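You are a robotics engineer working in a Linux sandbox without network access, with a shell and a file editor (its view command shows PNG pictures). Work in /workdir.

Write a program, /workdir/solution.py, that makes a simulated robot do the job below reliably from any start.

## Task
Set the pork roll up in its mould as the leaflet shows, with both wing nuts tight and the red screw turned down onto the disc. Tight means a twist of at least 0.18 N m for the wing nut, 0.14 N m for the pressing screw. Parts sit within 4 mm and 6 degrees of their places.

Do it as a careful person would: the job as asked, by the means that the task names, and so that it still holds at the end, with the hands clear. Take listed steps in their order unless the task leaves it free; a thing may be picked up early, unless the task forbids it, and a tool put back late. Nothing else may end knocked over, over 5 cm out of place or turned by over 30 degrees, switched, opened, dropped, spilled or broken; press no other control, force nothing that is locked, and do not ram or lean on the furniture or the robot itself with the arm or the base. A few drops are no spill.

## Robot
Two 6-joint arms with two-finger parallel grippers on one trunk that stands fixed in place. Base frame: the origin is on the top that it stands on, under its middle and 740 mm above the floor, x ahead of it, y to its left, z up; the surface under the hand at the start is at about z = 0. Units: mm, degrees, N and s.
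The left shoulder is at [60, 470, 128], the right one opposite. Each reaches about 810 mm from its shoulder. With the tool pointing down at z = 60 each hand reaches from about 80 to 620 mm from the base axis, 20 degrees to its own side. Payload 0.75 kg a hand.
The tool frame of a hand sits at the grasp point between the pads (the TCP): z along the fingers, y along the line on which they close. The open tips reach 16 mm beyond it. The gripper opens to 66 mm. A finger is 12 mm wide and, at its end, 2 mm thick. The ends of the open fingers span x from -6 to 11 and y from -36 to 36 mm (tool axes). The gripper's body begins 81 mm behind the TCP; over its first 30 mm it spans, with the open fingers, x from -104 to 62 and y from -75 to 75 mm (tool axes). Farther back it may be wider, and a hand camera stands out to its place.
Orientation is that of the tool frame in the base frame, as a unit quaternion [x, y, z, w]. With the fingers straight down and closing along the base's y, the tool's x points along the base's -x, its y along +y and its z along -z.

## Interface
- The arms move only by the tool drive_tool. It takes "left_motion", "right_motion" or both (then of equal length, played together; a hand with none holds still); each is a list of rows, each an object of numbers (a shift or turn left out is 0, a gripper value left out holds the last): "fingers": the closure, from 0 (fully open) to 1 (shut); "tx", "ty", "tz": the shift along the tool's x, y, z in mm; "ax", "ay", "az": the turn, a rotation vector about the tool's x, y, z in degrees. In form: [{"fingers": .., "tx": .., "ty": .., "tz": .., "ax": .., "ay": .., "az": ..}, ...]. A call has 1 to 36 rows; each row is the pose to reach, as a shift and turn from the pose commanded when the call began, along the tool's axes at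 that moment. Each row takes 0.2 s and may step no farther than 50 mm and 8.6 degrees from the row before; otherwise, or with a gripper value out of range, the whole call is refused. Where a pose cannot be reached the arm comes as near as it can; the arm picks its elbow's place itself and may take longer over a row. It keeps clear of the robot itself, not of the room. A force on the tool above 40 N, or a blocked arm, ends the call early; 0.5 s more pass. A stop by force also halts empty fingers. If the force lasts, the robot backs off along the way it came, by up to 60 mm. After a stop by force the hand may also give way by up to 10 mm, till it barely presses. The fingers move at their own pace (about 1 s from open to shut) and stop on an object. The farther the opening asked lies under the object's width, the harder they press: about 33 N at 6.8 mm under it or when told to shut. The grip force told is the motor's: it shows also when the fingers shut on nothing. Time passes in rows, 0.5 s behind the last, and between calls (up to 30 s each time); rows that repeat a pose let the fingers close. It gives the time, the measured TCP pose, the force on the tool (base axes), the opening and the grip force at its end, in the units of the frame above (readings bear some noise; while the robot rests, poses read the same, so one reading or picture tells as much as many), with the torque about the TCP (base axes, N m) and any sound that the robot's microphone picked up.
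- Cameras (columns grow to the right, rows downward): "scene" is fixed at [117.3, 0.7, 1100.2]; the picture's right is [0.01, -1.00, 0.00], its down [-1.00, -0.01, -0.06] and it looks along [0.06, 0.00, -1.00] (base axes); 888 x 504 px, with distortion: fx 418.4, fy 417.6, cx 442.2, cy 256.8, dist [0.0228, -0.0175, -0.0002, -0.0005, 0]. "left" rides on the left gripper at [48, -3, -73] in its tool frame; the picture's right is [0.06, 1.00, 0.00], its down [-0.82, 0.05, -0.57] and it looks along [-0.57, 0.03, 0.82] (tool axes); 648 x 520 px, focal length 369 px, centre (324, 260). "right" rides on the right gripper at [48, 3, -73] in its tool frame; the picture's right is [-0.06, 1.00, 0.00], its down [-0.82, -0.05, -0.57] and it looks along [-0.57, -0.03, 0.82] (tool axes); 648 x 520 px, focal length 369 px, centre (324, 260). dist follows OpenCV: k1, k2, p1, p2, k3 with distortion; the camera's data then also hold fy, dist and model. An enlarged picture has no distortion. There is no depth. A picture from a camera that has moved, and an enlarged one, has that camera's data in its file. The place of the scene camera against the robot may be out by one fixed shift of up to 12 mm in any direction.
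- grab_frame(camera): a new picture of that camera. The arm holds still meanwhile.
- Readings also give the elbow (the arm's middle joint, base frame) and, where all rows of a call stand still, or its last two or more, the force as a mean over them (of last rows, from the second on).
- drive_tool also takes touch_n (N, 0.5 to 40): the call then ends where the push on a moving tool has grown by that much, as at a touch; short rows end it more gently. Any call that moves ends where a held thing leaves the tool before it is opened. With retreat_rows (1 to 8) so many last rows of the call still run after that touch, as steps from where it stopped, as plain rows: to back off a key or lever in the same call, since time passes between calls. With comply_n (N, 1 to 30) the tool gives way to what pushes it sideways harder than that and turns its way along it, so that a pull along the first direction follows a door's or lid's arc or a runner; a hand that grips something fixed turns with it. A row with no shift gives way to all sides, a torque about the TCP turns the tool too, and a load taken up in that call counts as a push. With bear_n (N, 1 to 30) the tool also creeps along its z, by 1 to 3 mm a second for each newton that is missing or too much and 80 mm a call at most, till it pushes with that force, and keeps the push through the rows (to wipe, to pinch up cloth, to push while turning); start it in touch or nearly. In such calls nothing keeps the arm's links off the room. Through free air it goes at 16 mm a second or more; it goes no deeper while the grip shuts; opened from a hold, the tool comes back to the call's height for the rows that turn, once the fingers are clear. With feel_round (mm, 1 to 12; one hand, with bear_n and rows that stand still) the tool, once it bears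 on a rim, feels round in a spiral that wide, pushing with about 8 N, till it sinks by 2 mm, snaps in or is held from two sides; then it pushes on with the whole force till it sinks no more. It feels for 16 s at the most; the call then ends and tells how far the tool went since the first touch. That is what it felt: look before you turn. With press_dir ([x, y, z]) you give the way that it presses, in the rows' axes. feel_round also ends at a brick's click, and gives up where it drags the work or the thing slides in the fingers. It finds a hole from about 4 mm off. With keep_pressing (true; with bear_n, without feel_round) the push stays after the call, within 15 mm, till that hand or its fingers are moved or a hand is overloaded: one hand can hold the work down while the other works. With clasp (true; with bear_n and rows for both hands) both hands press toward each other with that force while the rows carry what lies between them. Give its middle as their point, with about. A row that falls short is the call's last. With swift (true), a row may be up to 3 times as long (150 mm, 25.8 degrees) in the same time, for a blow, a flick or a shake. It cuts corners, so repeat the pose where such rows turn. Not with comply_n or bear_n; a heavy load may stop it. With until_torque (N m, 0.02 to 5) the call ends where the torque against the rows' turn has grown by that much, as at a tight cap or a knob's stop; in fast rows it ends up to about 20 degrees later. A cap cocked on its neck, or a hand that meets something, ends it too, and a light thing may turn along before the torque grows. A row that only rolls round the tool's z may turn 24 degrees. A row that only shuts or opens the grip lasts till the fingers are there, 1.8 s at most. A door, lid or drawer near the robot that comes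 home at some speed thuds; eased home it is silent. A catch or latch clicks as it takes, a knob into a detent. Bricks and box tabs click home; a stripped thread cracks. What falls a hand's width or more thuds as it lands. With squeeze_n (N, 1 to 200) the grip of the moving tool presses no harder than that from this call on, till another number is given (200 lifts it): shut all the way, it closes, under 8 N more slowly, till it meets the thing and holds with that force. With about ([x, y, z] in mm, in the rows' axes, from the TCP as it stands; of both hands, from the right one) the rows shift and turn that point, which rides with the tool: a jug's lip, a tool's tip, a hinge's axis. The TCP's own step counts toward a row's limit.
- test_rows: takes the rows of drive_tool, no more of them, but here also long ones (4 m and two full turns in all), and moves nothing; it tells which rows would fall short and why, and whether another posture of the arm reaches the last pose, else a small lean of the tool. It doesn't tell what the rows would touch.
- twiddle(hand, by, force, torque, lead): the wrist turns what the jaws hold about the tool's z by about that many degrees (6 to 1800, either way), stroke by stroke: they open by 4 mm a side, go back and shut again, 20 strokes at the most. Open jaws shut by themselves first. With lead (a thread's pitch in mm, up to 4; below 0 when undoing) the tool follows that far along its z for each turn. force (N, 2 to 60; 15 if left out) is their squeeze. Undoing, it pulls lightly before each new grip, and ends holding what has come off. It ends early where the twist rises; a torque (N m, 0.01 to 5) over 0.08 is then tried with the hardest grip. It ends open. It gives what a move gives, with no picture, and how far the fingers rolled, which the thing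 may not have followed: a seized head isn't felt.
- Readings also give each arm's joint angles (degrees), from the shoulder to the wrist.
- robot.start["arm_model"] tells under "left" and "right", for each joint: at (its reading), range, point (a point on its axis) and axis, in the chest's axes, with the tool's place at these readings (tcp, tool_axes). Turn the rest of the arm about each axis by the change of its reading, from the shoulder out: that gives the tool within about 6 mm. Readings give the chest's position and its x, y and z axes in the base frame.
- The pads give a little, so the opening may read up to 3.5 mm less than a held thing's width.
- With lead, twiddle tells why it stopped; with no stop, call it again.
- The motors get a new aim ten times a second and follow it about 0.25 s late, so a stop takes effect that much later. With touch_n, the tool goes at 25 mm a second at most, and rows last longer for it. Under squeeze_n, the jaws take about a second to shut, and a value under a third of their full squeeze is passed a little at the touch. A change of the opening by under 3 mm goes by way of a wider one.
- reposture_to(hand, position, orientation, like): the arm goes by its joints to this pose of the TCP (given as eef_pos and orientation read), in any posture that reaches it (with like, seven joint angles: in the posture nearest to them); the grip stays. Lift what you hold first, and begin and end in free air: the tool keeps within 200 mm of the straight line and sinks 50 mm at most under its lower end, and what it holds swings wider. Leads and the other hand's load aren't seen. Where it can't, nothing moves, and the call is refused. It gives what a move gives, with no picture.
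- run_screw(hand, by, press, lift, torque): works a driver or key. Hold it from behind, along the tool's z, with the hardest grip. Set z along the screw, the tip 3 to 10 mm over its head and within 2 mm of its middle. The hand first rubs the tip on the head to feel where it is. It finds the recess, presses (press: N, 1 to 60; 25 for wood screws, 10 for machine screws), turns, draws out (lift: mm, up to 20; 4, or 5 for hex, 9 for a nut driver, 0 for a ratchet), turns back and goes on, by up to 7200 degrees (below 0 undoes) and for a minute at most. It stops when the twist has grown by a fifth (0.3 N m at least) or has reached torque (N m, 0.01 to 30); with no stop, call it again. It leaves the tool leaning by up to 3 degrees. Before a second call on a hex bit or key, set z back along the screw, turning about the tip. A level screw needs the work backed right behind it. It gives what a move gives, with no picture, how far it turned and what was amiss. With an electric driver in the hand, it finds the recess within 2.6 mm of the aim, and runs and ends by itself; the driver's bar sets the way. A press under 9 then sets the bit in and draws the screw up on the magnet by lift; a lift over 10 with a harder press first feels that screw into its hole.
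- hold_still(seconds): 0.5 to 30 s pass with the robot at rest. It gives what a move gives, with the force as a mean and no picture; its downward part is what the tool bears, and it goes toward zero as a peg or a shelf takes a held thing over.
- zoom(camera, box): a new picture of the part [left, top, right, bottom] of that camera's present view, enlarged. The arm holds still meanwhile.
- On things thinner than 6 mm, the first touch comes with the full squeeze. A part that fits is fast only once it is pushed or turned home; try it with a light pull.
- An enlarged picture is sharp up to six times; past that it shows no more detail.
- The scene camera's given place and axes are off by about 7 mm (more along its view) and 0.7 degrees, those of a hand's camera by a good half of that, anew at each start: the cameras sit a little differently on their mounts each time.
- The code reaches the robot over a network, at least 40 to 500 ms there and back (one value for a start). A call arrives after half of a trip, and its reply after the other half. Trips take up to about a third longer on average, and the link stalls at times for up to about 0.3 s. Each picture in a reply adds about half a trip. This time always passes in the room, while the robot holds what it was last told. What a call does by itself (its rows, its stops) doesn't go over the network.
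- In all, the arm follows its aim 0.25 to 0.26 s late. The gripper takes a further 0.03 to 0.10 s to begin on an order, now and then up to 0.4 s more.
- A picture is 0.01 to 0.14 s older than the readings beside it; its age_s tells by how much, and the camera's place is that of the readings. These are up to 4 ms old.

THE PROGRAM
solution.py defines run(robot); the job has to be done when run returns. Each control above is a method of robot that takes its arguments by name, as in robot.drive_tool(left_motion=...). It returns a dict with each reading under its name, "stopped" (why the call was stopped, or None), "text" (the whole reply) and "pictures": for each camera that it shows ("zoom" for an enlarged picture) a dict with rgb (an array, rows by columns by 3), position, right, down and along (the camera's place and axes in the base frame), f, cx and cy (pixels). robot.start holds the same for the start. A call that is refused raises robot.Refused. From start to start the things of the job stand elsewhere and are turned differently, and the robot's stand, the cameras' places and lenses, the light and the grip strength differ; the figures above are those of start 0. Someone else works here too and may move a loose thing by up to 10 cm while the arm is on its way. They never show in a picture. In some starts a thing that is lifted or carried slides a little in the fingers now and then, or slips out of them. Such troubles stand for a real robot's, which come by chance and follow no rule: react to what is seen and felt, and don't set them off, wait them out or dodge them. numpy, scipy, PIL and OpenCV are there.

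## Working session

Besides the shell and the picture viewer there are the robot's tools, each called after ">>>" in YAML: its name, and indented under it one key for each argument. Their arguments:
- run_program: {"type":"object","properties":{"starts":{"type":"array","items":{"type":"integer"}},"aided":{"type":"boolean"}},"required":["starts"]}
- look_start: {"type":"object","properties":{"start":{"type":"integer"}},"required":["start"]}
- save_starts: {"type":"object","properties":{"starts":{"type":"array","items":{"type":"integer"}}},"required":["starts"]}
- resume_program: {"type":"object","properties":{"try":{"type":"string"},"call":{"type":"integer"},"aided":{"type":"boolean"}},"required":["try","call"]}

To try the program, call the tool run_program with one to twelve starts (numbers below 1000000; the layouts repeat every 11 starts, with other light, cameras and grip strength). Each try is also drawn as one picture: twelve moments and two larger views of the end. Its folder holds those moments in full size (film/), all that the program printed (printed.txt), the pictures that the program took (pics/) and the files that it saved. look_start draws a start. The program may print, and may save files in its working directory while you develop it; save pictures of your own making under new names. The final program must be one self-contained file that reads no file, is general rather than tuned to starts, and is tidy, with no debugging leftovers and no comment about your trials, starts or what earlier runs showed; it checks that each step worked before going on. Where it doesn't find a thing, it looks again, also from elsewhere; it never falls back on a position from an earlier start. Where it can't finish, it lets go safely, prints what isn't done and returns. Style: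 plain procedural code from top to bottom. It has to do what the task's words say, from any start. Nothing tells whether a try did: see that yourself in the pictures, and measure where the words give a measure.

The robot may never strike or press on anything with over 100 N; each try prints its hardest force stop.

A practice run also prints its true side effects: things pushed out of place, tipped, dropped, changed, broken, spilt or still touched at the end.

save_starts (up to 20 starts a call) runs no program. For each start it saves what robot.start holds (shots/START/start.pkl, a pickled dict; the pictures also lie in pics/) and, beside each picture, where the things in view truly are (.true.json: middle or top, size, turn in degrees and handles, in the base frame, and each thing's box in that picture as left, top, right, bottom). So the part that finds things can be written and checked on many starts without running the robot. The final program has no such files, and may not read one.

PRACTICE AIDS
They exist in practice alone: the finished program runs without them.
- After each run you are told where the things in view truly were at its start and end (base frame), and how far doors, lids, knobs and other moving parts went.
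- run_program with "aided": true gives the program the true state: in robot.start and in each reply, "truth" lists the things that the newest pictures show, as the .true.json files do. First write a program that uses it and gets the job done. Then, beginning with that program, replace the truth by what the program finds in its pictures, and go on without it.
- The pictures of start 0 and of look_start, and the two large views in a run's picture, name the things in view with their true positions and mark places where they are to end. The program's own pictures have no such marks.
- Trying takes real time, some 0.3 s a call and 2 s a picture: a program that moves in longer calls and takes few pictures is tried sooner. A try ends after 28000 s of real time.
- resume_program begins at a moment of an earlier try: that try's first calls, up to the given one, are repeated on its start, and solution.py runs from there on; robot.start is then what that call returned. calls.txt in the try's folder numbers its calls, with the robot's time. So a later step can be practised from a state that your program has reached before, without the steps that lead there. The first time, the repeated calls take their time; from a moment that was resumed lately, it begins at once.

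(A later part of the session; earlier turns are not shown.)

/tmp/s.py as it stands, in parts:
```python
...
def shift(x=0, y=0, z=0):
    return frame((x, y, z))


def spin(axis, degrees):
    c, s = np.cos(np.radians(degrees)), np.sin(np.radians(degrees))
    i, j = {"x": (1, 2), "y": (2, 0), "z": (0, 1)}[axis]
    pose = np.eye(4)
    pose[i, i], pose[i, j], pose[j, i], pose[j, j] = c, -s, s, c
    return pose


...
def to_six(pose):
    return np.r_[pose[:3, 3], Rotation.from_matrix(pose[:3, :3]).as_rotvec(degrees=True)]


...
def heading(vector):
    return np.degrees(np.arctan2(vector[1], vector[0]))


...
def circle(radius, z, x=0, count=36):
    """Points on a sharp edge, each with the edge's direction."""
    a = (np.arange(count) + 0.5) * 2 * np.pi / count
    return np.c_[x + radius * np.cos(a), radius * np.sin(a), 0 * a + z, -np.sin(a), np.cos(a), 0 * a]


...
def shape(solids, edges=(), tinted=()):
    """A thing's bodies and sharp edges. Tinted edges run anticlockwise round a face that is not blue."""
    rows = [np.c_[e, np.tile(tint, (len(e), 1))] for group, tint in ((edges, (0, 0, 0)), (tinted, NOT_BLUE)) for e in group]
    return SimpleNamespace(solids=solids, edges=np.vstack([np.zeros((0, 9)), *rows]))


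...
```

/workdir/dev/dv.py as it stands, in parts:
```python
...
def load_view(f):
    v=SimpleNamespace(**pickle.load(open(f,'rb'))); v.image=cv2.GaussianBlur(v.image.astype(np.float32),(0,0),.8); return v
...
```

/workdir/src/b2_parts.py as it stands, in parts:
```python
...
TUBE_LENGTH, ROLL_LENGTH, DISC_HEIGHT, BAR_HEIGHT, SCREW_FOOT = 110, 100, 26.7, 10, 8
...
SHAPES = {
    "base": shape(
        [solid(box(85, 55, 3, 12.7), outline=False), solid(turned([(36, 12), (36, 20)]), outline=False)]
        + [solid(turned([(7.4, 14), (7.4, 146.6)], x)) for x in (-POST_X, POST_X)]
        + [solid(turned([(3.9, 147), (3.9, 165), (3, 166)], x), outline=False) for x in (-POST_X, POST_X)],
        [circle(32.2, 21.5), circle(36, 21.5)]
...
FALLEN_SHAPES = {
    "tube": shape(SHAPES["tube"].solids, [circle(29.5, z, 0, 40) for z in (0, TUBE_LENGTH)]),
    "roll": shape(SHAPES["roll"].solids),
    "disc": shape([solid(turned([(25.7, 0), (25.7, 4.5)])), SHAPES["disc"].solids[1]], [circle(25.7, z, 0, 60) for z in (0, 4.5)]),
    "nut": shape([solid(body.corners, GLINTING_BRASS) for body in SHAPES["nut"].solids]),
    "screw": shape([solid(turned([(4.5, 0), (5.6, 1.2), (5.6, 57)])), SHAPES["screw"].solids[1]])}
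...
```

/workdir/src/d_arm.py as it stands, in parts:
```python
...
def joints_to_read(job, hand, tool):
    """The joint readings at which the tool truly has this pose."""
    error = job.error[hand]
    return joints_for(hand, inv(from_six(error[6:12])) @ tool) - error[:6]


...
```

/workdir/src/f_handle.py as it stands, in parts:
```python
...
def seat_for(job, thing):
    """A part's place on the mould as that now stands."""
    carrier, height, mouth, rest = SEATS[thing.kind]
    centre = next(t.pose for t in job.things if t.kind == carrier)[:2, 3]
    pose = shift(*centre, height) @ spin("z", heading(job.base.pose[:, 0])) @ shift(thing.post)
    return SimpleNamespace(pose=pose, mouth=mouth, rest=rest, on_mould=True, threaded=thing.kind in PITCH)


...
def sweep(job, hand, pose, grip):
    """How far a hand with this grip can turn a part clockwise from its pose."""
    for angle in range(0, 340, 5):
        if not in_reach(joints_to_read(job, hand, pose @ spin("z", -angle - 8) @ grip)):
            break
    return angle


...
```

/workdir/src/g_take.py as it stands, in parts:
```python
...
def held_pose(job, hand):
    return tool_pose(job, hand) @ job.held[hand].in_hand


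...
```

```bash
cd /workdir; grep -n "bear_n\|comply_n" src/*.py | cut -c1-140; cat > dev/t44.py <<'E'
import sys; sys.path.insert(0,'/workdir/dev')
from dv import *
import re
for d in sorted(glob.glob('runs/039_*')):
    f=sorted(glob.glob(d+'/fits/*hover_base*'))[-1]; v=load_view(f'{d}/views/{f.split("/")[-1][:4]}.pkl'); job=SimpleNamespace(**v.job); job.reading=v.reading
    h=v.camera; th=job.held[h]; seat=seat_for(job,th); g=inv(th.in_hand)
    pose=seat.pose@spin('z',heading((inv(seat.pose)@held_pose(job,h))[:,0])); a=sweep(job,h,pose,g)
    print(d[-2:],h,a,[joints_to_read(job,h,shift(z=z)@pose@spin('z',-a)@g).round() for z in (0,40)])
forms={'tinted':SHAPES['disc'],'fallen':FALLEN_SHAPES['disc'],'plain':shape(SHAPES['disc'].solids,[circle(8.1,DISC_HEIGHT,0,20),circle(25.7,4.5,0,120)])}
for d in sorted(glob.glob('runs/039_*')):
    for f in sorted(glob.glob(d+'/fits/*in_disc*')):
        v=load_view(f'{d}/views/{f.split("/")[-1][:4]}.pkl'); job=SimpleNamespace(**v.job); th=job.held[v.camera]
        pose,pivot=v.tool@th.in_hand,inv(th.in_hand)@shift(3,0,TIP-3); out=[]
        for k,form in forms.items():
            r=fit([v],form,pose,[1.5,1,1.5,.5,1.5,.01],[],(7,5,3,2),pivot); out.append('%s %.2f %s'%(k,r.share,to_six(inv(pose)@r.pose)[[0,1,2,4]].round(1)))
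        print(d[-2:],f.split('/')[-1][:4],'z%3d'%pose[2,3],' | '.join(out))
E
python3 dev/t44.py
```

```text
src/d_arm.py:144:    lost = stopped or "bear_n" in options or "comply_n" in options
30 right 130 [array([ 81.,  39.,  37., -28., 101.,  78.]), array([ 81.,  48.,  11., -31., 115.,  70.])]
31 right 140 [array([ 80.,  39.,  36., -26., 101.,  83.]), array([ 80.,  48.,  11., -28., 115.,  75.])]
32 right 140 [array([ 84.,  38.,  39., -36.,  99.,  83.]), array([ 84.,  49.,  11., -40., 113.,  72.])]
33 right 105 [array([ 74.,  38.,  33.,  -9., 102.,  58.]), array([ 74.,  45.,  11., -10., 116.,  55.])]
34 right 140 [array([ 82.,  40.,  34., -31., 102.,  76.]), array([ 82.,  48.,  11., -33., 115.,  69.])]
35 right 140 [array([ 80.,  38.,  36., -26., 101.,  81.]), array([ 80.,  48.,  11., -29., 116.,  73.])]
36 right 135 [array([ 81.,  37.,  39., -29.,  99.,  78.]), array([ 81.,  48.,  11., -32., 114.,  69.])]
37 right 330 [array([ 66.,  18.,  66.,   0.,  96., 167.]), array([ 66.,  19.,  56.,   0., 105., 167.])]
30 0106 z  0 tinted 0.81 [-0.  -0.2 -0.5  0.2] | fallen 0.76 [ 0.1 -0.2 -0.8  0.2] | plain 0.82 [ 0.1 -0.2 -0.7  0.2]
30 0108 z 23 tinted 0.82 [ 0.1 -0.  -0.2  0. ] | fallen 0.70 [ 0.2 -0.  -0.3 -0.1] | plain 0.81 [ 0.1  0.  -0.3 -0.1]
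30 0110 z142 tinted 0.53 [ 0.2 -0.  -0.4  0.1] | fallen 0.80 [ 0.3  0.  -0.6 -0.1] | plain 0.80 [ 0.  -0.  -0.5 -1. ]
31 0129 z  0 tinted 0.90 [-0.  -0.4 -0.1  0.5] | fallen 0.87 [ 0.2 -0.3 -0.3  0.5] | plain 0.91 [ 0.1 -0.4 -0.3  0.6]
31 0131 z 26 tinted 0.87 [ 0.1 -0.  -0.1  0.1] | fallen 0.70 [ 0.1  0.  -0.1  0.1] | plain 0.87 [ 0.1 -0.  -0.2  0.1]
31 0133 z138 tinted 0.40 [-0.3 -0.2 -1.8 -1.5] | fallen 0.64 [-0.3  0.  -2.6 -0.1] | plain 0.37 [-0.6 -0.3 -1.3 -1.6]
32 0108 z  0 tinted 0.92 [-0.1  0.  -0.2  0.1] | fallen 0.85 [ 0.1  0.1 -0.4  0.4] | plain 0.90 [ 0.   0.  -0.4  0.1]
32 0110 z 24 tinted 0.90 [-0.   0.  -0.4  0.2] | fallen 0.69 [-0.   0.1 -0.4  0.1] | plain 0.90 [-0.   0.  -0.4  0.1]
32 0112 z138 tinted 0.69 [ 0.   0.  -0.4  0.6] | fallen 0.81 [ 0.2  0.1 -0.6  0.8] | plain 0.76 [-0.7 -0.2  0.6  0.6]
32 0122 z139 tinted 0.52 [ 1.1 -0.3 -0.2 -2.4] | fallen 0.78 [ 1.2 -0.2 -0.2 -2.4] | plain 0.89 [ 0.8 -0.3  0.2 -2.7]
33 0105 z  1 tinted 0.78 [-0.1 -0.2 -0.1  0.2] | fallen 0.75 [ 0.2 -0.1 -0.5  0.1] | plain 0.80 [ 0.1 -0.1 -0.4  0.3]
33 0107 z 25 tinted 0.84 [ 0.1 -0.2 -0.3  0.3] | fallen 0.69 [ 0.2 -0.1 -0.5 -0. ] | plain 0.82 [ 0.1 -0.2 -0.4  0.3]
33 0109 z142 tinted 0.46 [ 0.1 -0.2 -0.4  0.7] | fallen 0.77 [ 0.3 -0.1 -0.7  0.8] | plain 0.74 [-0.3 -0.3  0.1  0.7]
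34 0126 z  0 tinted 0.84 [-0.3 -0.1 -0.2  0.4] | fallen 0.91 [-0.3 -0.  -0.4  0.6] | plain 0.83 [-0.3 -0.  -0.5  0.4]
34 0128 z 25 tinted 0.87 [-0.   0.  -0.1  0.2] | fallen 0.93 [ 0.   0.  -0.2  0.3] | plain 0.86 [ 0.   0.  -0.3  0.2]
34 0130 z125 tinted 0.36 [ 0.   0.  -0.2  0.1] | fallen 0.87 [ 0.2  0.   0.7 -0.9] | plain 0.83 [ 0.2  0.   0.6 -1.2]
35 0101 z  0 tinted 0.89 [ 0.3 -0.2 -0.1 -0. ] | fallen 0.88 [ 0.5 -0.2 -0.5 -0.2] | plain 0.90 [ 0.4 -0.2 -0.3  0. ]
35 0103 z 24 tinted 0.88 [ 0.4 -0.2 -0.3  0.1] | fallen 0.69 [ 0.4 -0.2 -0.4 -0.2] | plain 0.88 [ 0.4 -0.1 -0.3  0.1]
35 0105 z139 tinted 0.71 [ 0.1  0.  -0.2  0.1] | fallen 0.82 [ 0.2  0.  -0.2  0.5] | plain 0.86 [-0.4 -0.1  0.3 -0.6]
36 0165 z  0 tinted 0.84 [ 0.5  0.  -0.5 -0.3] | fallen 0.78 [ 0.8  0.1 -0.5  0.4] | plain 0.84 [ 0.6  0.  -0.7 -0.3]
36 0167 z 21 tinted 0.86 [ 0.1  0.  -0.1 -0.1] | fallen 0.69 [ 0.1  0.  -0.   0.1] | plain 0.85 [ 0.1  0.  -0.1 -0.1]
36 0169 z137 tinted 0.66 [ 0.2  0.  -0.2  0. ] | fallen 0.82 [ 0.3  0.  -0.2  0.5] | plain 0.72 [-0.2 -0.   0.3 -0. ]
37 0134 z  0 tinted 0.79 [ 0.   0.1 -0.4 -0.2] | fallen 0.88 [ 0.   0.  -0.4  0.4] | plain 0.78 [ 0.1  0.  -0.6 -0.4]
37 0136 z 25 tinted 0.80 [ 0.   0.1 -0.7 -0.6] | fallen 0.86 [ 0.   0.  -0.5  0.3] | plain 0.80 [ 0.   0.  -0.8 -0.7]
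37 0138 z138 tinted 0.35 [ 0.2 -0.   0.  -0.5] | fallen 0.85 [ 0.  -0.  -0.6  0.4] | plain 0.82 [ 0.   0.  -0.8  0.1]
```

```bash
cd /workdir; wc -l src/*.py; cat src/a_head.py src/d_arm.py
```

```text
   78 src/a_head.py
   58 src/b2_parts.py
   48 src/b_shapes.py
  135 src/c_fit.py
  285 src/d_arm.py
  154 src/e_look.py
  216 src/e_mfind.py
  133 src/f_handle.py
   80 src/f_mould.py
  282 src/g_take.py
  118 src/h_turn.py
  124 src/i_run.py
 1711 total
"""Sets a pork roll up in its mould: tube, roll, disc, crossbar, wing nuts, pressing screw.

Units are mm and degrees. Poses are 4x4 matrices in the frame of the table; a part's own
frame has its origin in the middle of its foot, z up and x along its length.
"""
from functools import cache
from itertools import islice
from types import SimpleNamespace

import cv2
import numpy as np
from numpy.linalg import inv, norm
from scipy.optimize import least_squares
from scipy.sparse.csgraph import dijkstra
from scipy.spatial import ConvexHull
from scipy.spatial.transform import Rotation

HANDS = ("left", "right")
OTHER = {"left": "right", "right": "left"}
SIDE = {"left": 1, "right": -1}


# ---------------------------------------------------------------- poses

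def frame(position=(0, 0, 0), axes=np.eye(3)):
    pose = np.eye(4)
    pose[:3, :3], pose[:3, 3] = axes, position
    return pose


def shift(x=0, y=0, z=0):
    return frame((x, y, z))


def spin(axis, degrees):
    c, s = np.cos(np.radians(degrees)), np.sin(np.radians(degrees))
    i, j = {"x": (1, 2), "y": (2, 0), "z": (0, 1)}[axis]
    pose = np.eye(4)
    pose[i, i], pose[i, j], pose[j, i], pose[j, j] = c, -s, s, c
    return pose


def from_six(six):
    """The pose for a shift and a rotation vector."""
    return frame(six[:3], cv2.Rodrigues(np.radians(np.array(six[3:6], float)))[0])


def to_six(pose):
    return np.r_[pose[:3, 3], Rotation.from_matrix(pose[:3, :3]).as_rotvec(degrees=True)]


def carried(pose, points):
    return np.asarray(points, float) @ pose[:3, :3].T + pose[:3, 3]


def heading(vector):
    return np.degrees(np.arctan2(vector[1], vector[0]))


def wrapped(degrees, period=360):
    return (degrees + period / 2) % period - period / 2


def tilt(pose):
    """The angle between a pose's z and the vertical."""
    return np.degrees(np.arccos(np.clip(pose[2, 2], -1, 1)))


def upright(pose, height):
    """A pose stood upright with its foot at a height."""
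    return shift(*pose[:2, 3], height) @ spin("z", heading(pose[:, 0]))


def downward(position, yaw=0, lean=0):
    """A tool pose with the fingers down and the camera looking toward yaw."""
    return shift(*position) @ spin("z", yaw) @ spin("y", 180 + lean)


# ---------------------------------------------------------------- the arms' geometry

UPPER_ARM, FOREARM, WRIST, TIP = np.array([60, 0, 300]), 300, 200, 16.3
JOINT_LOW, JOINT_HIGH = np.array([-172, -100, 28, -172, 12, -171]), np.array([172, 66, 172, 172, 122, 171])


def shoulder(hand):
    return np.array([60, 470 * SIDE[hand], 128])


def links(hand, joints):
    """The poses of elbow, wrist and tool for six joint angles."""
    turn = -SIDE[hand]
    elbow = shift(*shoulder(hand)) @ spin("z", turn * joints[0]) @ spin("y", joints[1]) @ shift(*UPPER_ARM)
    wrist = elbow @ spin("y", joints[2]) @ shift(z=FOREARM) @ spin("z", turn * joints[3])
    return elbow, wrist, wrist @ spin("y", joints[4]) @ spin("z", turn * joints[5]) @ shift(z=WRIST)


def joints_for(hand, tool):
    """The joint angles for a tool pose, with the elbow up. Beyond reach the arm is stretched."""
    turn, upper = -SIDE[hand], norm(UPPER_ARM)
    wrist = tool[:3, 3] - WRIST * tool[:3, 2] - shoulder(hand)
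    span, crook = norm(wrist), np.degrees(np.arctan2(UPPER_ARM[0], UPPER_ARM[2]))
    corner = lambda a, b, c: np.degrees(np.arccos(np.clip((a * a + b * b - c * c) / (2 * a * b), -1, 1)))
    lift = np.degrees(np.arccos(wrist[2] / span)) - corner(upper, span, FOREARM) - crook
    bend = 180 - corner(upper, FOREARM, span) + crook
    rest = inv(spin("z", heading(wrist)) @ spin("y", lift + bend)) @ tool
    return np.array([turn * heading(wrist), lift, bend, turn * heading(rest[:3, 2]), tilt(rest),
                     turn * heading(rest[2, :3] * (-1, 1, 1))])


def joints_to_read(job, hand, tool):
    """The joint readings at which the tool truly has this pose."""
    error = job.error[hand]
    return joints_for(hand, inv(from_six(error[6:12])) @ tool) - error[:6]


def correction(hand, joints, error):
    """What turns a pose that the motors tell into the true one, for joint offsets and a misplaced stand."""
    return from_six(error[6:12]) @ links(hand, joints + error[:6])[2] @ inv(links(hand, joints)[2])


def in_reach(joints, grace=0):
    return bool(np.all((joints > JOINT_LOW - grace) & (joints < JOINT_HIGH + grace)))


def read_joints(job, hand):
    return np.delete(job.reading[hand + "_joint angles"], 2)


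def read_tool(job, hand):
    return frame(job.reading[hand + "_eef_pos"], Rotation.from_quat(job.reading[hand + "_orientation"]).as_matrix())


def tool_pose(job, hand):
    return correction(hand, read_joints(job, hand), job.error[hand]) @ read_tool(job, hand)


def opening(job, hand):
    return job.reading[hand + "_opening"]


# ---------------------------------------------------------------- clearance

BODY_BALLS = np.array([(x, y, -94, 14) for x in (-12, 12) for y in np.linspace(-63, 63, 7)]
                      + [(50, 0, -76, 15), (-80, -9, -119, 31), (-80, 9, -119, 31), (-42, 0, -122, 18)]
                      + [(0, 0, z, 42) for z in (-135, -170, -205)])
FIXTURES = [(solid(turned([(r, 0), (r, top)], sides=12)), shift(x, y)) for x, y, r, top in (
    (0, 0, 58, 45), (0, 0, 32, 700), (60, 470, 100, 20), (60, 470, 58, 150), (60, -470, 100, 20), (60, -470, 58, 150))]
# The hands keep off the leaflet, the walls and the zone that the robot guards round each shoulder.
BOUNDS = [(solid([(x, y, z) for x, z in ((550, 0), (630, 300), (900, 300), (900, 0)) for y in (-400, 400)]), np.eye(4)),
          *[(solid(box(900, 100, 0, 900)), shift(y=y)) for y in (-725, 725)],
          *[(solid(turned([(102, 0), (102, 130), (72, 175)], sides=16)), shift(*shoulder(hand)[:2])) for hand in HANDS]]


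def arm_balls(job, hand, joints, gap, loaded=True):
    """Balls (x, y, z, radius) that fill the gripper, the forearm and what the hand holds."""
    error = job.error[hand]
    elbow, wrist, tool = (from_six(error[6:12]) @ link for link in links(hand, joints + error[:6]))
    fingers = [(3.4 - 0.08 * d + k * (3.5 + 0.12 * d), side * (gap / 2 + 1 + 0.27 * d), TIP - d, 1.5 + 0.17 * d)
               for d in (3, 10, 20, 33, 50, 68) for k in (-1, 0, 1) for side in (1, -1)]
    balls = np.vstack([fingers, BODY_BALLS])
    balls[:, :3] = carried(tool, balls[:, :3])
    forearm = np.c_[np.linspace(wrist[:3, 3], elbow[:3, 3], 7), np.full(7, 36)]
    if not (loaded and job.held[hand]):
        return np.vstack([balls, forearm])
    load = filling(job.held[hand].kind)
    return np.vstack([balls, forearm, np.c_[carried(tool @ job.held[hand].in_hand, load[:, :3]), load[:, 3]]])


def filling(kind):
    """Balls that roughly fill a part, in its own frame."""
    ring = lambda radius, heights, ball: [(*p, ball) for p in turned([(radius - ball, z) for z in heights], sides=12)]
    return np.array({"tube": ring(29.5, np.linspace(5, 105, 8), 6), "roll": ring(25, np.linspace(6, 94, 7), 6),
                     "disc": ring(26, [3], 3), "nut": [(-13, 0, 16, 8), (13, 0, 16, 8), (0, 0, 8, 9)],
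                     "crossbar": [(x, y, 5, 6) for x in np.linspace(-67, 67, 13) for y in (-9, 9)],
                     "screw": [(0, 0, z, 6) for z in range(6, 60, 10)] + [(x, 0, 64, 8) for x in (-22, -11, 11, 22)]}[kind])


def bodies(job, without=()):
    """The bodies of all things whose places are known, each with its place."""
    return [(body, thing.pose) for thing in job.things if thing.pose is not None and not any(thing is t for t in without)
            for body in (TUBE_WALL if thing.kind == "tube" else SHAPES[thing.kind].solids)]


def clearance(job, hand, postures, gap, without=(), alone=False):
    """The least room that the arm has in these postures. Alone, its load and the other arm are left out, and its fingers may reach the table."""
    balls = np.vstack([arm_balls(job, hand, joints, gap, not alone) for joints in postures])
    room = min(40, (balls[:, 2] - balls[:, 3])[balls[:, 3] > 13.5].min())
    if not alone:
        other = arm_balls(job, OTHER[hand], read_joints(job, OTHER[hand]), 66)
        room = min(room, (balls[:, 2] - balls[:, 3]).min(),
                   (norm(balls[:, None, :3] - other[:, :3], axis=2) - balls[:, 3:] - other[:, 3]).min() - 15)
    for body, place in FIXTURES + BOUNDS + bodies(job, [*without, job.held[hand]]):
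        near = (balls[:, :3] - place[:3, 3]) @ place[:3, :3]
        close = np.maximum(body.low - near, near - body.high).max(axis=1) - balls[:, 3] < room
        if close.any():
            room = min(room, ((near[close] @ body.planes[:, :3].T + body.planes[:, 3]).max(axis=1) - balls[close, 3]).min())
    return room


# ---------------------------------------------------------------- moving

class Trouble(Exception):
    """A step did not work."""


def call(job, control, **arguments):
    try:
        reply = getattr(job.robot, control)(**arguments)
    except job.robot.Refused as refusal:
        raise Trouble(f"the robot refused a call: {refusal}") from refusal
    if "left_eef_pos" in reply:
        job.reading = reply
    return reply


def drive(job, hand, aims, fingers=None, **options):
    """Sends poses, as the motors tell them, as rows. Gives the reason if the call stopped early."""
    rows = [dict(zip(("tx", "ty", "tz", "ax", "ay", "az"), to_six(inv(job.aim[hand]) @ aim).round(3).tolist())) for aim in aims]
    for row, gap in zip(rows, fingers or ()):
        row["fingers"] = float(np.clip(1 - gap / 66, 0, 1))
    stopped = call(job, "drive_tool", **{hand + "_motion": rows}, **options)["stopped"]
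    lost = stopped or "bear_n" in options or "comply_n" in options
    job.aim[hand] = read_tool(job, hand) if lost else aims[-1]
    return stopped


def set_fingers(job, hand, gap, **options):
    drive(job, hand, [job.aim[hand]] * 2, [gap] * 2, **options)


def between(hand, postures, stride, turn=7):
    """Postures along a way through the given ones, so close that each step is a row."""
    steps = [postures[0]]
    for start, end in zip(postures, postures[1:]):
        probes = [links(hand, q)[2] for q in np.linspace(start, end, 9)]
        moves = np.array([to_six(inv(a) @ b) for a, b in zip(probes, probes[1:])])
        count = 8 * max(norm(moves[:, :3], axis=1).max() / stride, norm(moves[:, 3:], axis=1).max() / turn)
        steps += list(np.linspace(start, end, int(count) + 2)[1:])
    return steps


def follow(job, hand, postures, **options):
    aims = [links(hand, joints)[2] for joints in postures]
    for first in range(0, len(aims), 35):
        rows = aims[first:first + 35]
        stopped = drive(job, hand, rows + rows[-1:], **options)
        if stopped:
            return stopped
        if norm(read_tool(job, hand)[:3, 3] - rows[-1][:3, 3]) > 45:
            job.aim[hand] = read_tool(job, hand)
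            return "the arm fell short"
    return None


def straight(job, hand, start, end, stride):
    """The postures along a straight line between two tool poses."""
    way = to_six(inv(start) @ end)
    count = int(max(norm(way[:3]) / stride, norm(way[3:]) / 6)) + 1
    return [joints_to_read(job, hand, start @ from_six(way * k / count)) for k in range(1, count + 1)]


def aimed_pose(job, hand):
    return correction(hand, read_joints(job, hand), job.error[hand]) @ job.aim[hand]


SCATTER = np.array([(8, 0, 0, 0, 0, 0), (0, 14, 0, 0, -14, 0), (0, 0, 24, 0, -24, 0), (0, 0, 0, 0, 6, 0), (0, 0, 0, 0, 0, 35)])


def shortest_way(lengths, is_free):
    """The stations on the shortest way from the first to the second whose legs are all free, or None."""
    for _ in range(1500):
        before, way = dijkstra(lengths, indices=1, return_predecessors=True)[1], [0]
        while way[-1] > 1 or len(way) == 1:
            way.append(before[way[-1]])
        if way[-1] < 0:
            return None
        barred = next((leg for leg in zip(way, way[1:]) if not is_free(*sorted(leg))), None)
        if barred is None:
            return way
        lengths[barred], lengths[barred[::-1]] = 0, 0
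    return None


def plan_way(job, hand, goal):
    """The postures along a short way to a pose that keeps clear of everything: rather high, but with a load rather low."""
    start, gap, dice = aimed_pose(job, hand), opening(job, hand), job.dice
    first, last = joints_for(hand, job.aim[hand]), joints_to_read(job, hand, goal)
    point = lambda joints: links(hand, joints + job.error[hand][:6])[2][:3, 3]
    ends = [(point(joints), clearance(job, hand, [joints], gap)) for joints in (first, last)]
    for margin, count in ((18, 60), (18, 250), (12, 400), (6, 400)):
        def is_clear(joints):
            needed = min(margin, *(room + norm(point(joints) - end) * margin / 90 - 3 for end, room in ends))
            return clearance(job, hand, [joints], gap) > needed

        @cache
        def is_free(i, j):
            return all(is_clear(joints) for joints in dice.permutation(between(hand, [stations[i], stations[j]], 15)[1:-1]))

        stations = [joints_to_read(job, hand, shift(z=rise) @ end) for end in (start, goal) for rise in (30, 60, 100, 140, 180)]
        stations += list(np.linspace(first, joints_to_read(job, hand, shift(z=start[2, 3] - goal[2, 3]) @ goal), 8)[1:])
        stations += list(first + dice.uniform(-0.1, 1.1, (count, 1)).clip(0, 1) * (last - first) + dice.normal(size=(count, 5)) @ SCATTER)
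        stations = [first, last] + [q for q in stations if in_reach(q) and (abs(point(q)) < (470, 520, 330)).all() and is_clear(q)]
        points = np.array([(*point(q), 2 * q[5]) for q in stations])
        dislike = (points[:, 2] - points[:, 2].min()) / 150 if job.held[hand] else 3 * np.maximum(0, 1 - points[:, 2] / 220)
        lengths = norm(points[:, None] - points, axis=2)
        way = shortest_way(lengths * (1 + dislike[:, None] + dislike) + 10, is_free)
        if way:
            log("way", hand, margin, count, len(way), is_free.cache_info().misses)
            return between(hand, [stations[i] for i in way], 25 if job.held[hand] else 40)
    raise Trouble(f"the {hand} hand has no clear way")


def travel(job, hand, goal):
    if not in_reach(joints_to_read(job, hand, goal), 5):
        raise Trouble(f"the {hand} hand does not reach that far")
    way = plan_way(job, hand, goal)
    stopped = follow(job, hand, way[1:])
    if stopped:
        raise Trouble(f"the {hand} hand was stopped on its way: {stopped}")
    sense = np.tanh((way[-1] - way[max(-3, -len(way))]) / 0.5)
    job.sag[hand] = joints_for(hand, job.aim[hand]) - joints_for(hand, read_tool(job, hand)) - 0.7 * sense * play(way[-1])


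def play(joints):
    """How far each joint trails its command, by friction."""
    return np.array([0.08, 0.5 + joints[1] / 140, 0.33, 0.2, 0.24, 0.08])


def lead_along(job, hand, postures, touching=False, **options):
    """Moves through postures, leading each joint by its play. Gives the reason if it stopped early.

    In free air it also learns by how much each joint sags under its command.
    """
    now = joints_for(hand, read_tool(job, hand))
    way = np.array(postures) + now - joints_to_read(job, hand, tool_pose(job, hand))
    lead, width = joints_for(hand, job.aim[hand]) - now, play(now)
    sag = job.sag[hand] if touching else np.clip(job.sag[hand], lead - width, lead + width)
    senses = np.tanh((np.diff([now, *way], axis=0) * len(way) / 0.08) ** 3)
    for row, sense in zip(way, senses):
        lead = (1 - abs(sense)) * np.clip(lead, sag - width, sag + width) + abs(sense) * sag + sense * width
        row += lead
    stopped = follow(job, hand, between(hand, [joints_for(hand, job.aim[hand]), *way], 45, 8.3)[1:], **options)
    if not (touching or stopped):
        lead = joints_for(hand, job.aim[hand]) - joints_for(hand, read_tool(job, hand))
        job.sag[hand] = np.where(abs(senses[-1]) > 0.9, lead - senses[-1] * width, sag)
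    return stopped


def glide(job, hand, goal, stride=4, touching=False):
    """Moves the tool straight and slowly to a pose."""
    stopped = lead_along(job, hand, straight(job, hand, tool_pose(job, hand), goal, stride), touching)
    if stopped:
        raise Trouble(f"the {hand} hand was stopped: {stopped}")


def settle(job, hand, goal, within=0.7, point=(0, 0, TIP), tries=8):
    """Nudges the tool till a point of it rests at its goal. Gives what is left sideways."""
    for attempt in range(tries + 1):
        tool = tool_pose(job, hand)
        off, turn = carried(goal, point) - carried(tool, point), norm(to_six(inv(tool) @ goal)[3:])
        if attempt == tries or (norm(off[:2]) < within * (1 + attempt / 8) and abs(off[2]) < 1.5 and turn < 1):
            return norm(off[:2])
        glide(job, hand, shift(z=-off[2] * (abs(off[2]) < 1.2)) @ goal, 2.5)
```

```bash
cd /workdir; cat src/f_handle.py src/f_mould.py
```

```text
# ---------------------------------------------------------------- choosing grips

def grip_of(height, top, width, gap, pad, leans):
    """How a part is gripped: the fingertips' height and its own over its foot, its width between the fingers,
    the opening for coming and going, the place along the tool's x that meets its axis, and the leans allowed."""
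    return SimpleNamespace(height=height, top=top, width=width, gap=gap, pad=pad, leans=leans)


LEANS = (0, -8, 8, -15, 15, -22, -30)
GRIPS = {"tube": grip_of(90, 110, 59, 66, 3.4, LEANS), "roll": grip_of(87, 100, 50, 66, 3.4, LEANS),
         "disc": grip_of(13, 27, 18, 32, 3.4, LEANS), "crossbar": grip_of(3, 10, 28, 50, 3.4, LEANS),
         "nut": grip_of(2.5, 24, 18, 48, 0.3, (0,)), "screw": grip_of(57, 72, 14.5, 40, 0, (0, -12, -20, -27, -34))}
SIDE_GRIPS = {"tube": grip_of(19, 59, 59, 66, 3, range(-45, 46, 15)), "roll": grip_of(15, 50, 50, 66, 3, range(-45, 46, 15)),
              "disc": grip_of(12, 45, 51.4, 66, 3, range(-45, 46, 15)), "nut": grip_of(0.5, 20, 38, 52, 3, range(-45, 46, 15)),
              "screw": grip_of(1.5, 15, 57.7, 66, 3, (-45, -38, -30, 0, 30, 38, 45))}
PITCH = {"nut": 1.25, "screw": 3}
SEATS = {  # what a part is centred on, the height at which it is let go, how far above that it enters, its height at rest
    "tube": ("base", 15, 7, 15), "roll": ("tube", 42, 83, 15), "disc": ("tube", 115, 10, 115),
    "crossbar": ("base", 147, 19, 147), "nut": ("base", 165, 1, 157), "screw": ("crossbar", 156, 1, 141.7)}
ANY_WAY, TWO_WAYS = range(0, 360, 15), (0, 180)


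def seat_for(job, thing):
    """A part's place on the mould as that now stands."""
    carrier, height, mouth, rest = SEATS[thing.kind]
    centre = next(t.pose for t in job.things if t.kind == carrier)[:2, 3]
    pose = shift(*centre, height) @ spin("z", heading(job.base.pose[:, 0])) @ shift(thing.post)
    return SimpleNamespace(pose=pose, mouth=mouth, rest=rest, on_mould=True, threaded=thing.kind in PITCH)


def table_seat(thing, pose):
    """A place on the table; the screw's is in its block."""
    mouth, rest = (28, SCREW_FOOT) if thing.kind == "screw" else (0, 0)
    return SimpleNamespace(pose=upright(pose, rest), mouth=mouth, rest=rest, on_mould=False, threaded=False)


def grip_pose(kind, lean=0):
    """The tool's pose in the frame of a part that it holds. The corners of leaning fingers stay off the table."""
    height = max(GRIPS[kind].height, 2.5 + 6 * abs(np.sin(np.radians(lean))))
    return downward((0, 0, height), 0, lean) @ shift(-GRIPS[kind].pad, 0, -TIP)


def how_to_grip(thing):
    return (SIDE_GRIPS if thing.fallen else GRIPS)[thing.kind]


def strain(job, hand, thing, poses):
    """How awkward these tool poses are for an arm at work on a thing: near its joints' ends, near other things,
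    or like a pose in which a step has failed."""
    postures = np.array([joints_to_read(job, hand, pose) for pose in poses])
    if not in_reach(postures):
        return np.inf
    room = clearance(job, hand, postures, how_to_grip(thing).gap, [thing], alone=True)
    near_ends = np.maximum(0, 15 - np.minimum(postures - JOINT_LOW, JOINT_HIGH - postures))[:, :5].max()
    failures = sum(norm(off[:3]) < 70 and norm(off[3:]) < 10 for off in (to_six(inv(pose) @ poses[0]) for pose in job.shunned))
    twisted = abs(postures[:, 3:]).max(axis=0) @ (0.05, 0, 0.01)
    return np.inf if room < 2 else max(0, 15 - room) ** 2 / 10 + near_ends + twisted + 12 * failures


def sweep(job, hand, pose, grip):
    """How far a hand with this grip can turn a part clockwise from its pose."""
    for angle in range(0, 340, 5):
        if not in_reach(joints_to_read(job, hand, pose @ spin("z", -angle - 8) @ grip)):
            break
    return angle


def pick_strain(job, hand, thing, tool):
    """How awkward it is for an arm to come down on a part and grip it at this pose of the tool."""
    how = how_to_grip(thing)
    return strain(job, hand, thing, [shift(z=rise) @ tool for rise in (0, how.top - how.height + 35)])


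def best_pick(job, hand, thing, pose, grip):
    """The way round in which a hand best takes a part that stands at a pose, as (cost, pose turned that way)."""
    poses = [pose @ spin("z", turn) for turn in (ANY_WAY if thing.kind in ROUND else TWO_WAYS)]
    return min(((pick_strain(job, hand, thing, p @ grip), p) for p in poses), key=cost)


def best_put(job, hand, thing, seat, grip):
    """The way round in which a hand best puts a part on its seat, as (cost, pose turned that way)."""
    options = []
    for turn in TWO_WAYS if thing.kind == "crossbar" else ANY_WAY:
        pose = seat.pose @ spin("z", turn)
        awkward = strain(job, hand, thing, [shift(z=rise) @ pose @ grip for rise in (0, seat.mouth + 14)])
        if seat.threaded and awkward < np.inf:
            angle = sweep(job, hand, pose, grip)
            awkward += np.inf if angle < 60 else 5000 / angle
        options.append((awkward, pose))
    return min(options, key=cost)


def cost(option):
    return option[0]


def best_grip(job, thing, pose, seat, hands=HANDS):
    """The hand and grip that best bring a part from a pose to a seat, as (cost, hand, grip, pose turned for it)."""
    best = np.inf, None, None, None
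    for hand in hands:
        for lean in GRIPS[thing.kind].leans if seat.on_mould else LEANS:
            grip = grip_pose(thing.kind, lean)
            if abs(lean) / 4 < best[0]:
                taking, turned_pose = best_pick(job, hand, thing, pose, grip)
                if taking < best[0]:
                    best = min(best, (abs(lean) / 4 + taking + best_put(job, hand, thing, seat, grip)[0], hand, grip, turned_pose), key=cost)
    return best


def free_places(job, thing, step=30):
    """The points of the table round which there is room for a part and the fingers."""
    size = max(norm(body.corners[:, :2], axis=1).max() for body in SHAPES[thing.kind].solids) + 30 * thing.fallen
    places = np.array([(x, y, 5) for x in range(110, 431, step) for y in range(-360, 361, step)])
    for body, place in FIXTURES + bodies(job, [thing]):
        places = places[(carried(inv(place), places) @ body.planes[:, :3].T + body.planes[:, 3]).max(axis=1) > size + 40]
    return places[:, :2]


def free_spot(job, thing, seat):
    """A free seat on the table from which one hand can bring a part home once the other has set it there."""
    options = []
    for place in sorted(free_places(job, thing), key=lambda p: sum(norm(p - shoulder(hand)[:2]) ** 4 for hand in HANDS))[:25]:
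        stop = table_seat(thing, shift(*place) @ spin("z", 90))
        onward = best_grip(job, thing, stop.pose, seat)
        if onward[0] < np.inf:
            options.append((onward[0] + best_grip(job, thing, thing.pose, stop, [OTHER[onward[1]]])[0], stop, OTHER[onward[1]]))
        if sum(option[0] < np.inf for option in options) == 4:
            break
    if not options or min(options, key=cost)[0] == np.inf:
        raise Trouble(f"no hand can bring the {thing.kind} to its place")
    return min(options, key=cost)[1:]


# ---------------------------------------------------------------- keeping track of the mould

MOULD_TOP = (0, 0, 150)


def mould_shape(job):
    """The base and the parts on it as one shape, in the base's frame."""
    solids, edges = [], []
    for thing in job.things:
        if thing.fitted:
            form, place = SHAPES[thing.kind], inv(job.base.pose) @ thing.pose
            solids += [solid(carried(place, body.corners), body.tint, body.outline) for body in form.solids]
            edges.append(np.c_[carried(place, form.edges[:, :3]), form.edges[:, 3:6] @ place[:3, :3].T, form.edges[:, 6:]])
    return SimpleNamespace(solids=solids, edges=np.vstack(edges))


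def move_mould(job, pose, point):
    """Notes that the mould stands upright with a point of it where this pose of the base puts it."""
    turn = spin("z", heading(pose[:, 0]))
    move = shift(*(carried(pose, point) - carried(turn, point))[:2]) @ turn @ inv(job.base.pose)
    log("mould moved", carried(move @ job.base.pose, point) - carried(job.base.pose, point), "%.2f" % heading(move[:, 0]))
    for thing in job.things:
        if thing.fitted:
            thing.pose = move @ thing.pose


def find_mould(job, view):
    """Measures where the mould stands, in a view of all of it. Tells whether the view shows it."""
    form, before = mould_shape(job), job.base.pose
    near = before[:2, 3].astype(int)
    starts = [before] + [turned_like("base", pose, before) for _, pose in candidates(view, FOOTPRINTS["base"], near - 220, near + 220, [])]
    rough = max((fit([view], form, pose, [6, 6, 1, 0.2, 0.2, 5]) for pose in starts), key=share_of)
    note(job, "mould", job.base, view, rough, [], form=form)
    if rough.share < 0.5 or rough.count < 100:
        return False
    move_mould(job, rough.pose, MOULD_TOP)
    fine = fit([view], SHAPES["base"], job.base.pose, [1, 1, 1, 0.2, 0.2, 1], bodies(job, [job.base]), (4, 3, 2))
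    note(job, "fine", job.base, view, fine, bodies(job, [job.base]))
    move_mould(job, fine.pose, MOULD_TOP)
    return True


def follow_mould(job, view, thing, seat):
    """Measures where a seat lies under the part that the viewing hand holds over it. Tells whether the mould is there."""
    point = carried(inv(job.base.pose) @ seat.pose, (0, 0, seat.mouth))
    screens = [(body, view.tool @ thing.in_hand) for body in SHAPES[thing.kind].solids]
    result = fit([view], mould_shape(job), job.base.pose, [1.5, 1.5, 1, 0.3, 0.3, 0.7], screens, (8, 5, 3, 2), shift(*point))
    note(job, "hover", job.base, view, result, screens, job.base.pose @ shift(*point), shift(*point), mould_shape(job))
    if result.share > 0.5 and result.count > 20:
        move_mould(job, result.pose, point)
    return result.share > 0.5 or result.count <= 20


def sits(job, view, thing):
    """Measures a part on the mould. Tells whether the view shows it at rest in its place."""
    seat, screens = seat_for(job, thing), bodies(job, [thing])
    doubt = [1.5, 1.5, 0.7, 0.5, 0.5, 0.01 if thing.kind in ROUND else 4]
    result = fit([view], SHAPES[thing.kind], upright(thing.pose, seat.rest), doubt, screens, (5, 4, 3, 2))
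    note(job, "sits", thing, view, result, screens, upright(seat.pose, seat.rest))
    if result.share < 0.3 or norm(result.pose[:3, 3] - upright(seat.pose, seat.rest)[:3, 3]) > 4 or tilt(result.pose) > 6:
        return False
    top = result.pose @ shift(z=GRIPS[thing.kind].top)
    thing.pose = upright(top, seat.rest)
    return True


def inspect(job, hand, things):
    """Finds the mould from one place after another, till these parts have been seen in their places. Tells whether they were."""
    park(job, OTHER[hand])
    set_fingers(job, hand, 66)
    for goal in islice(sighting_poses(job, hand), 4):
        travel(job, hand, goal)
        view = look(job, hand)
        if find_mould(job, view):
            things = [thing for thing in things if not sits(job, view, thing)]
            if not things:
                return True
    return False
```

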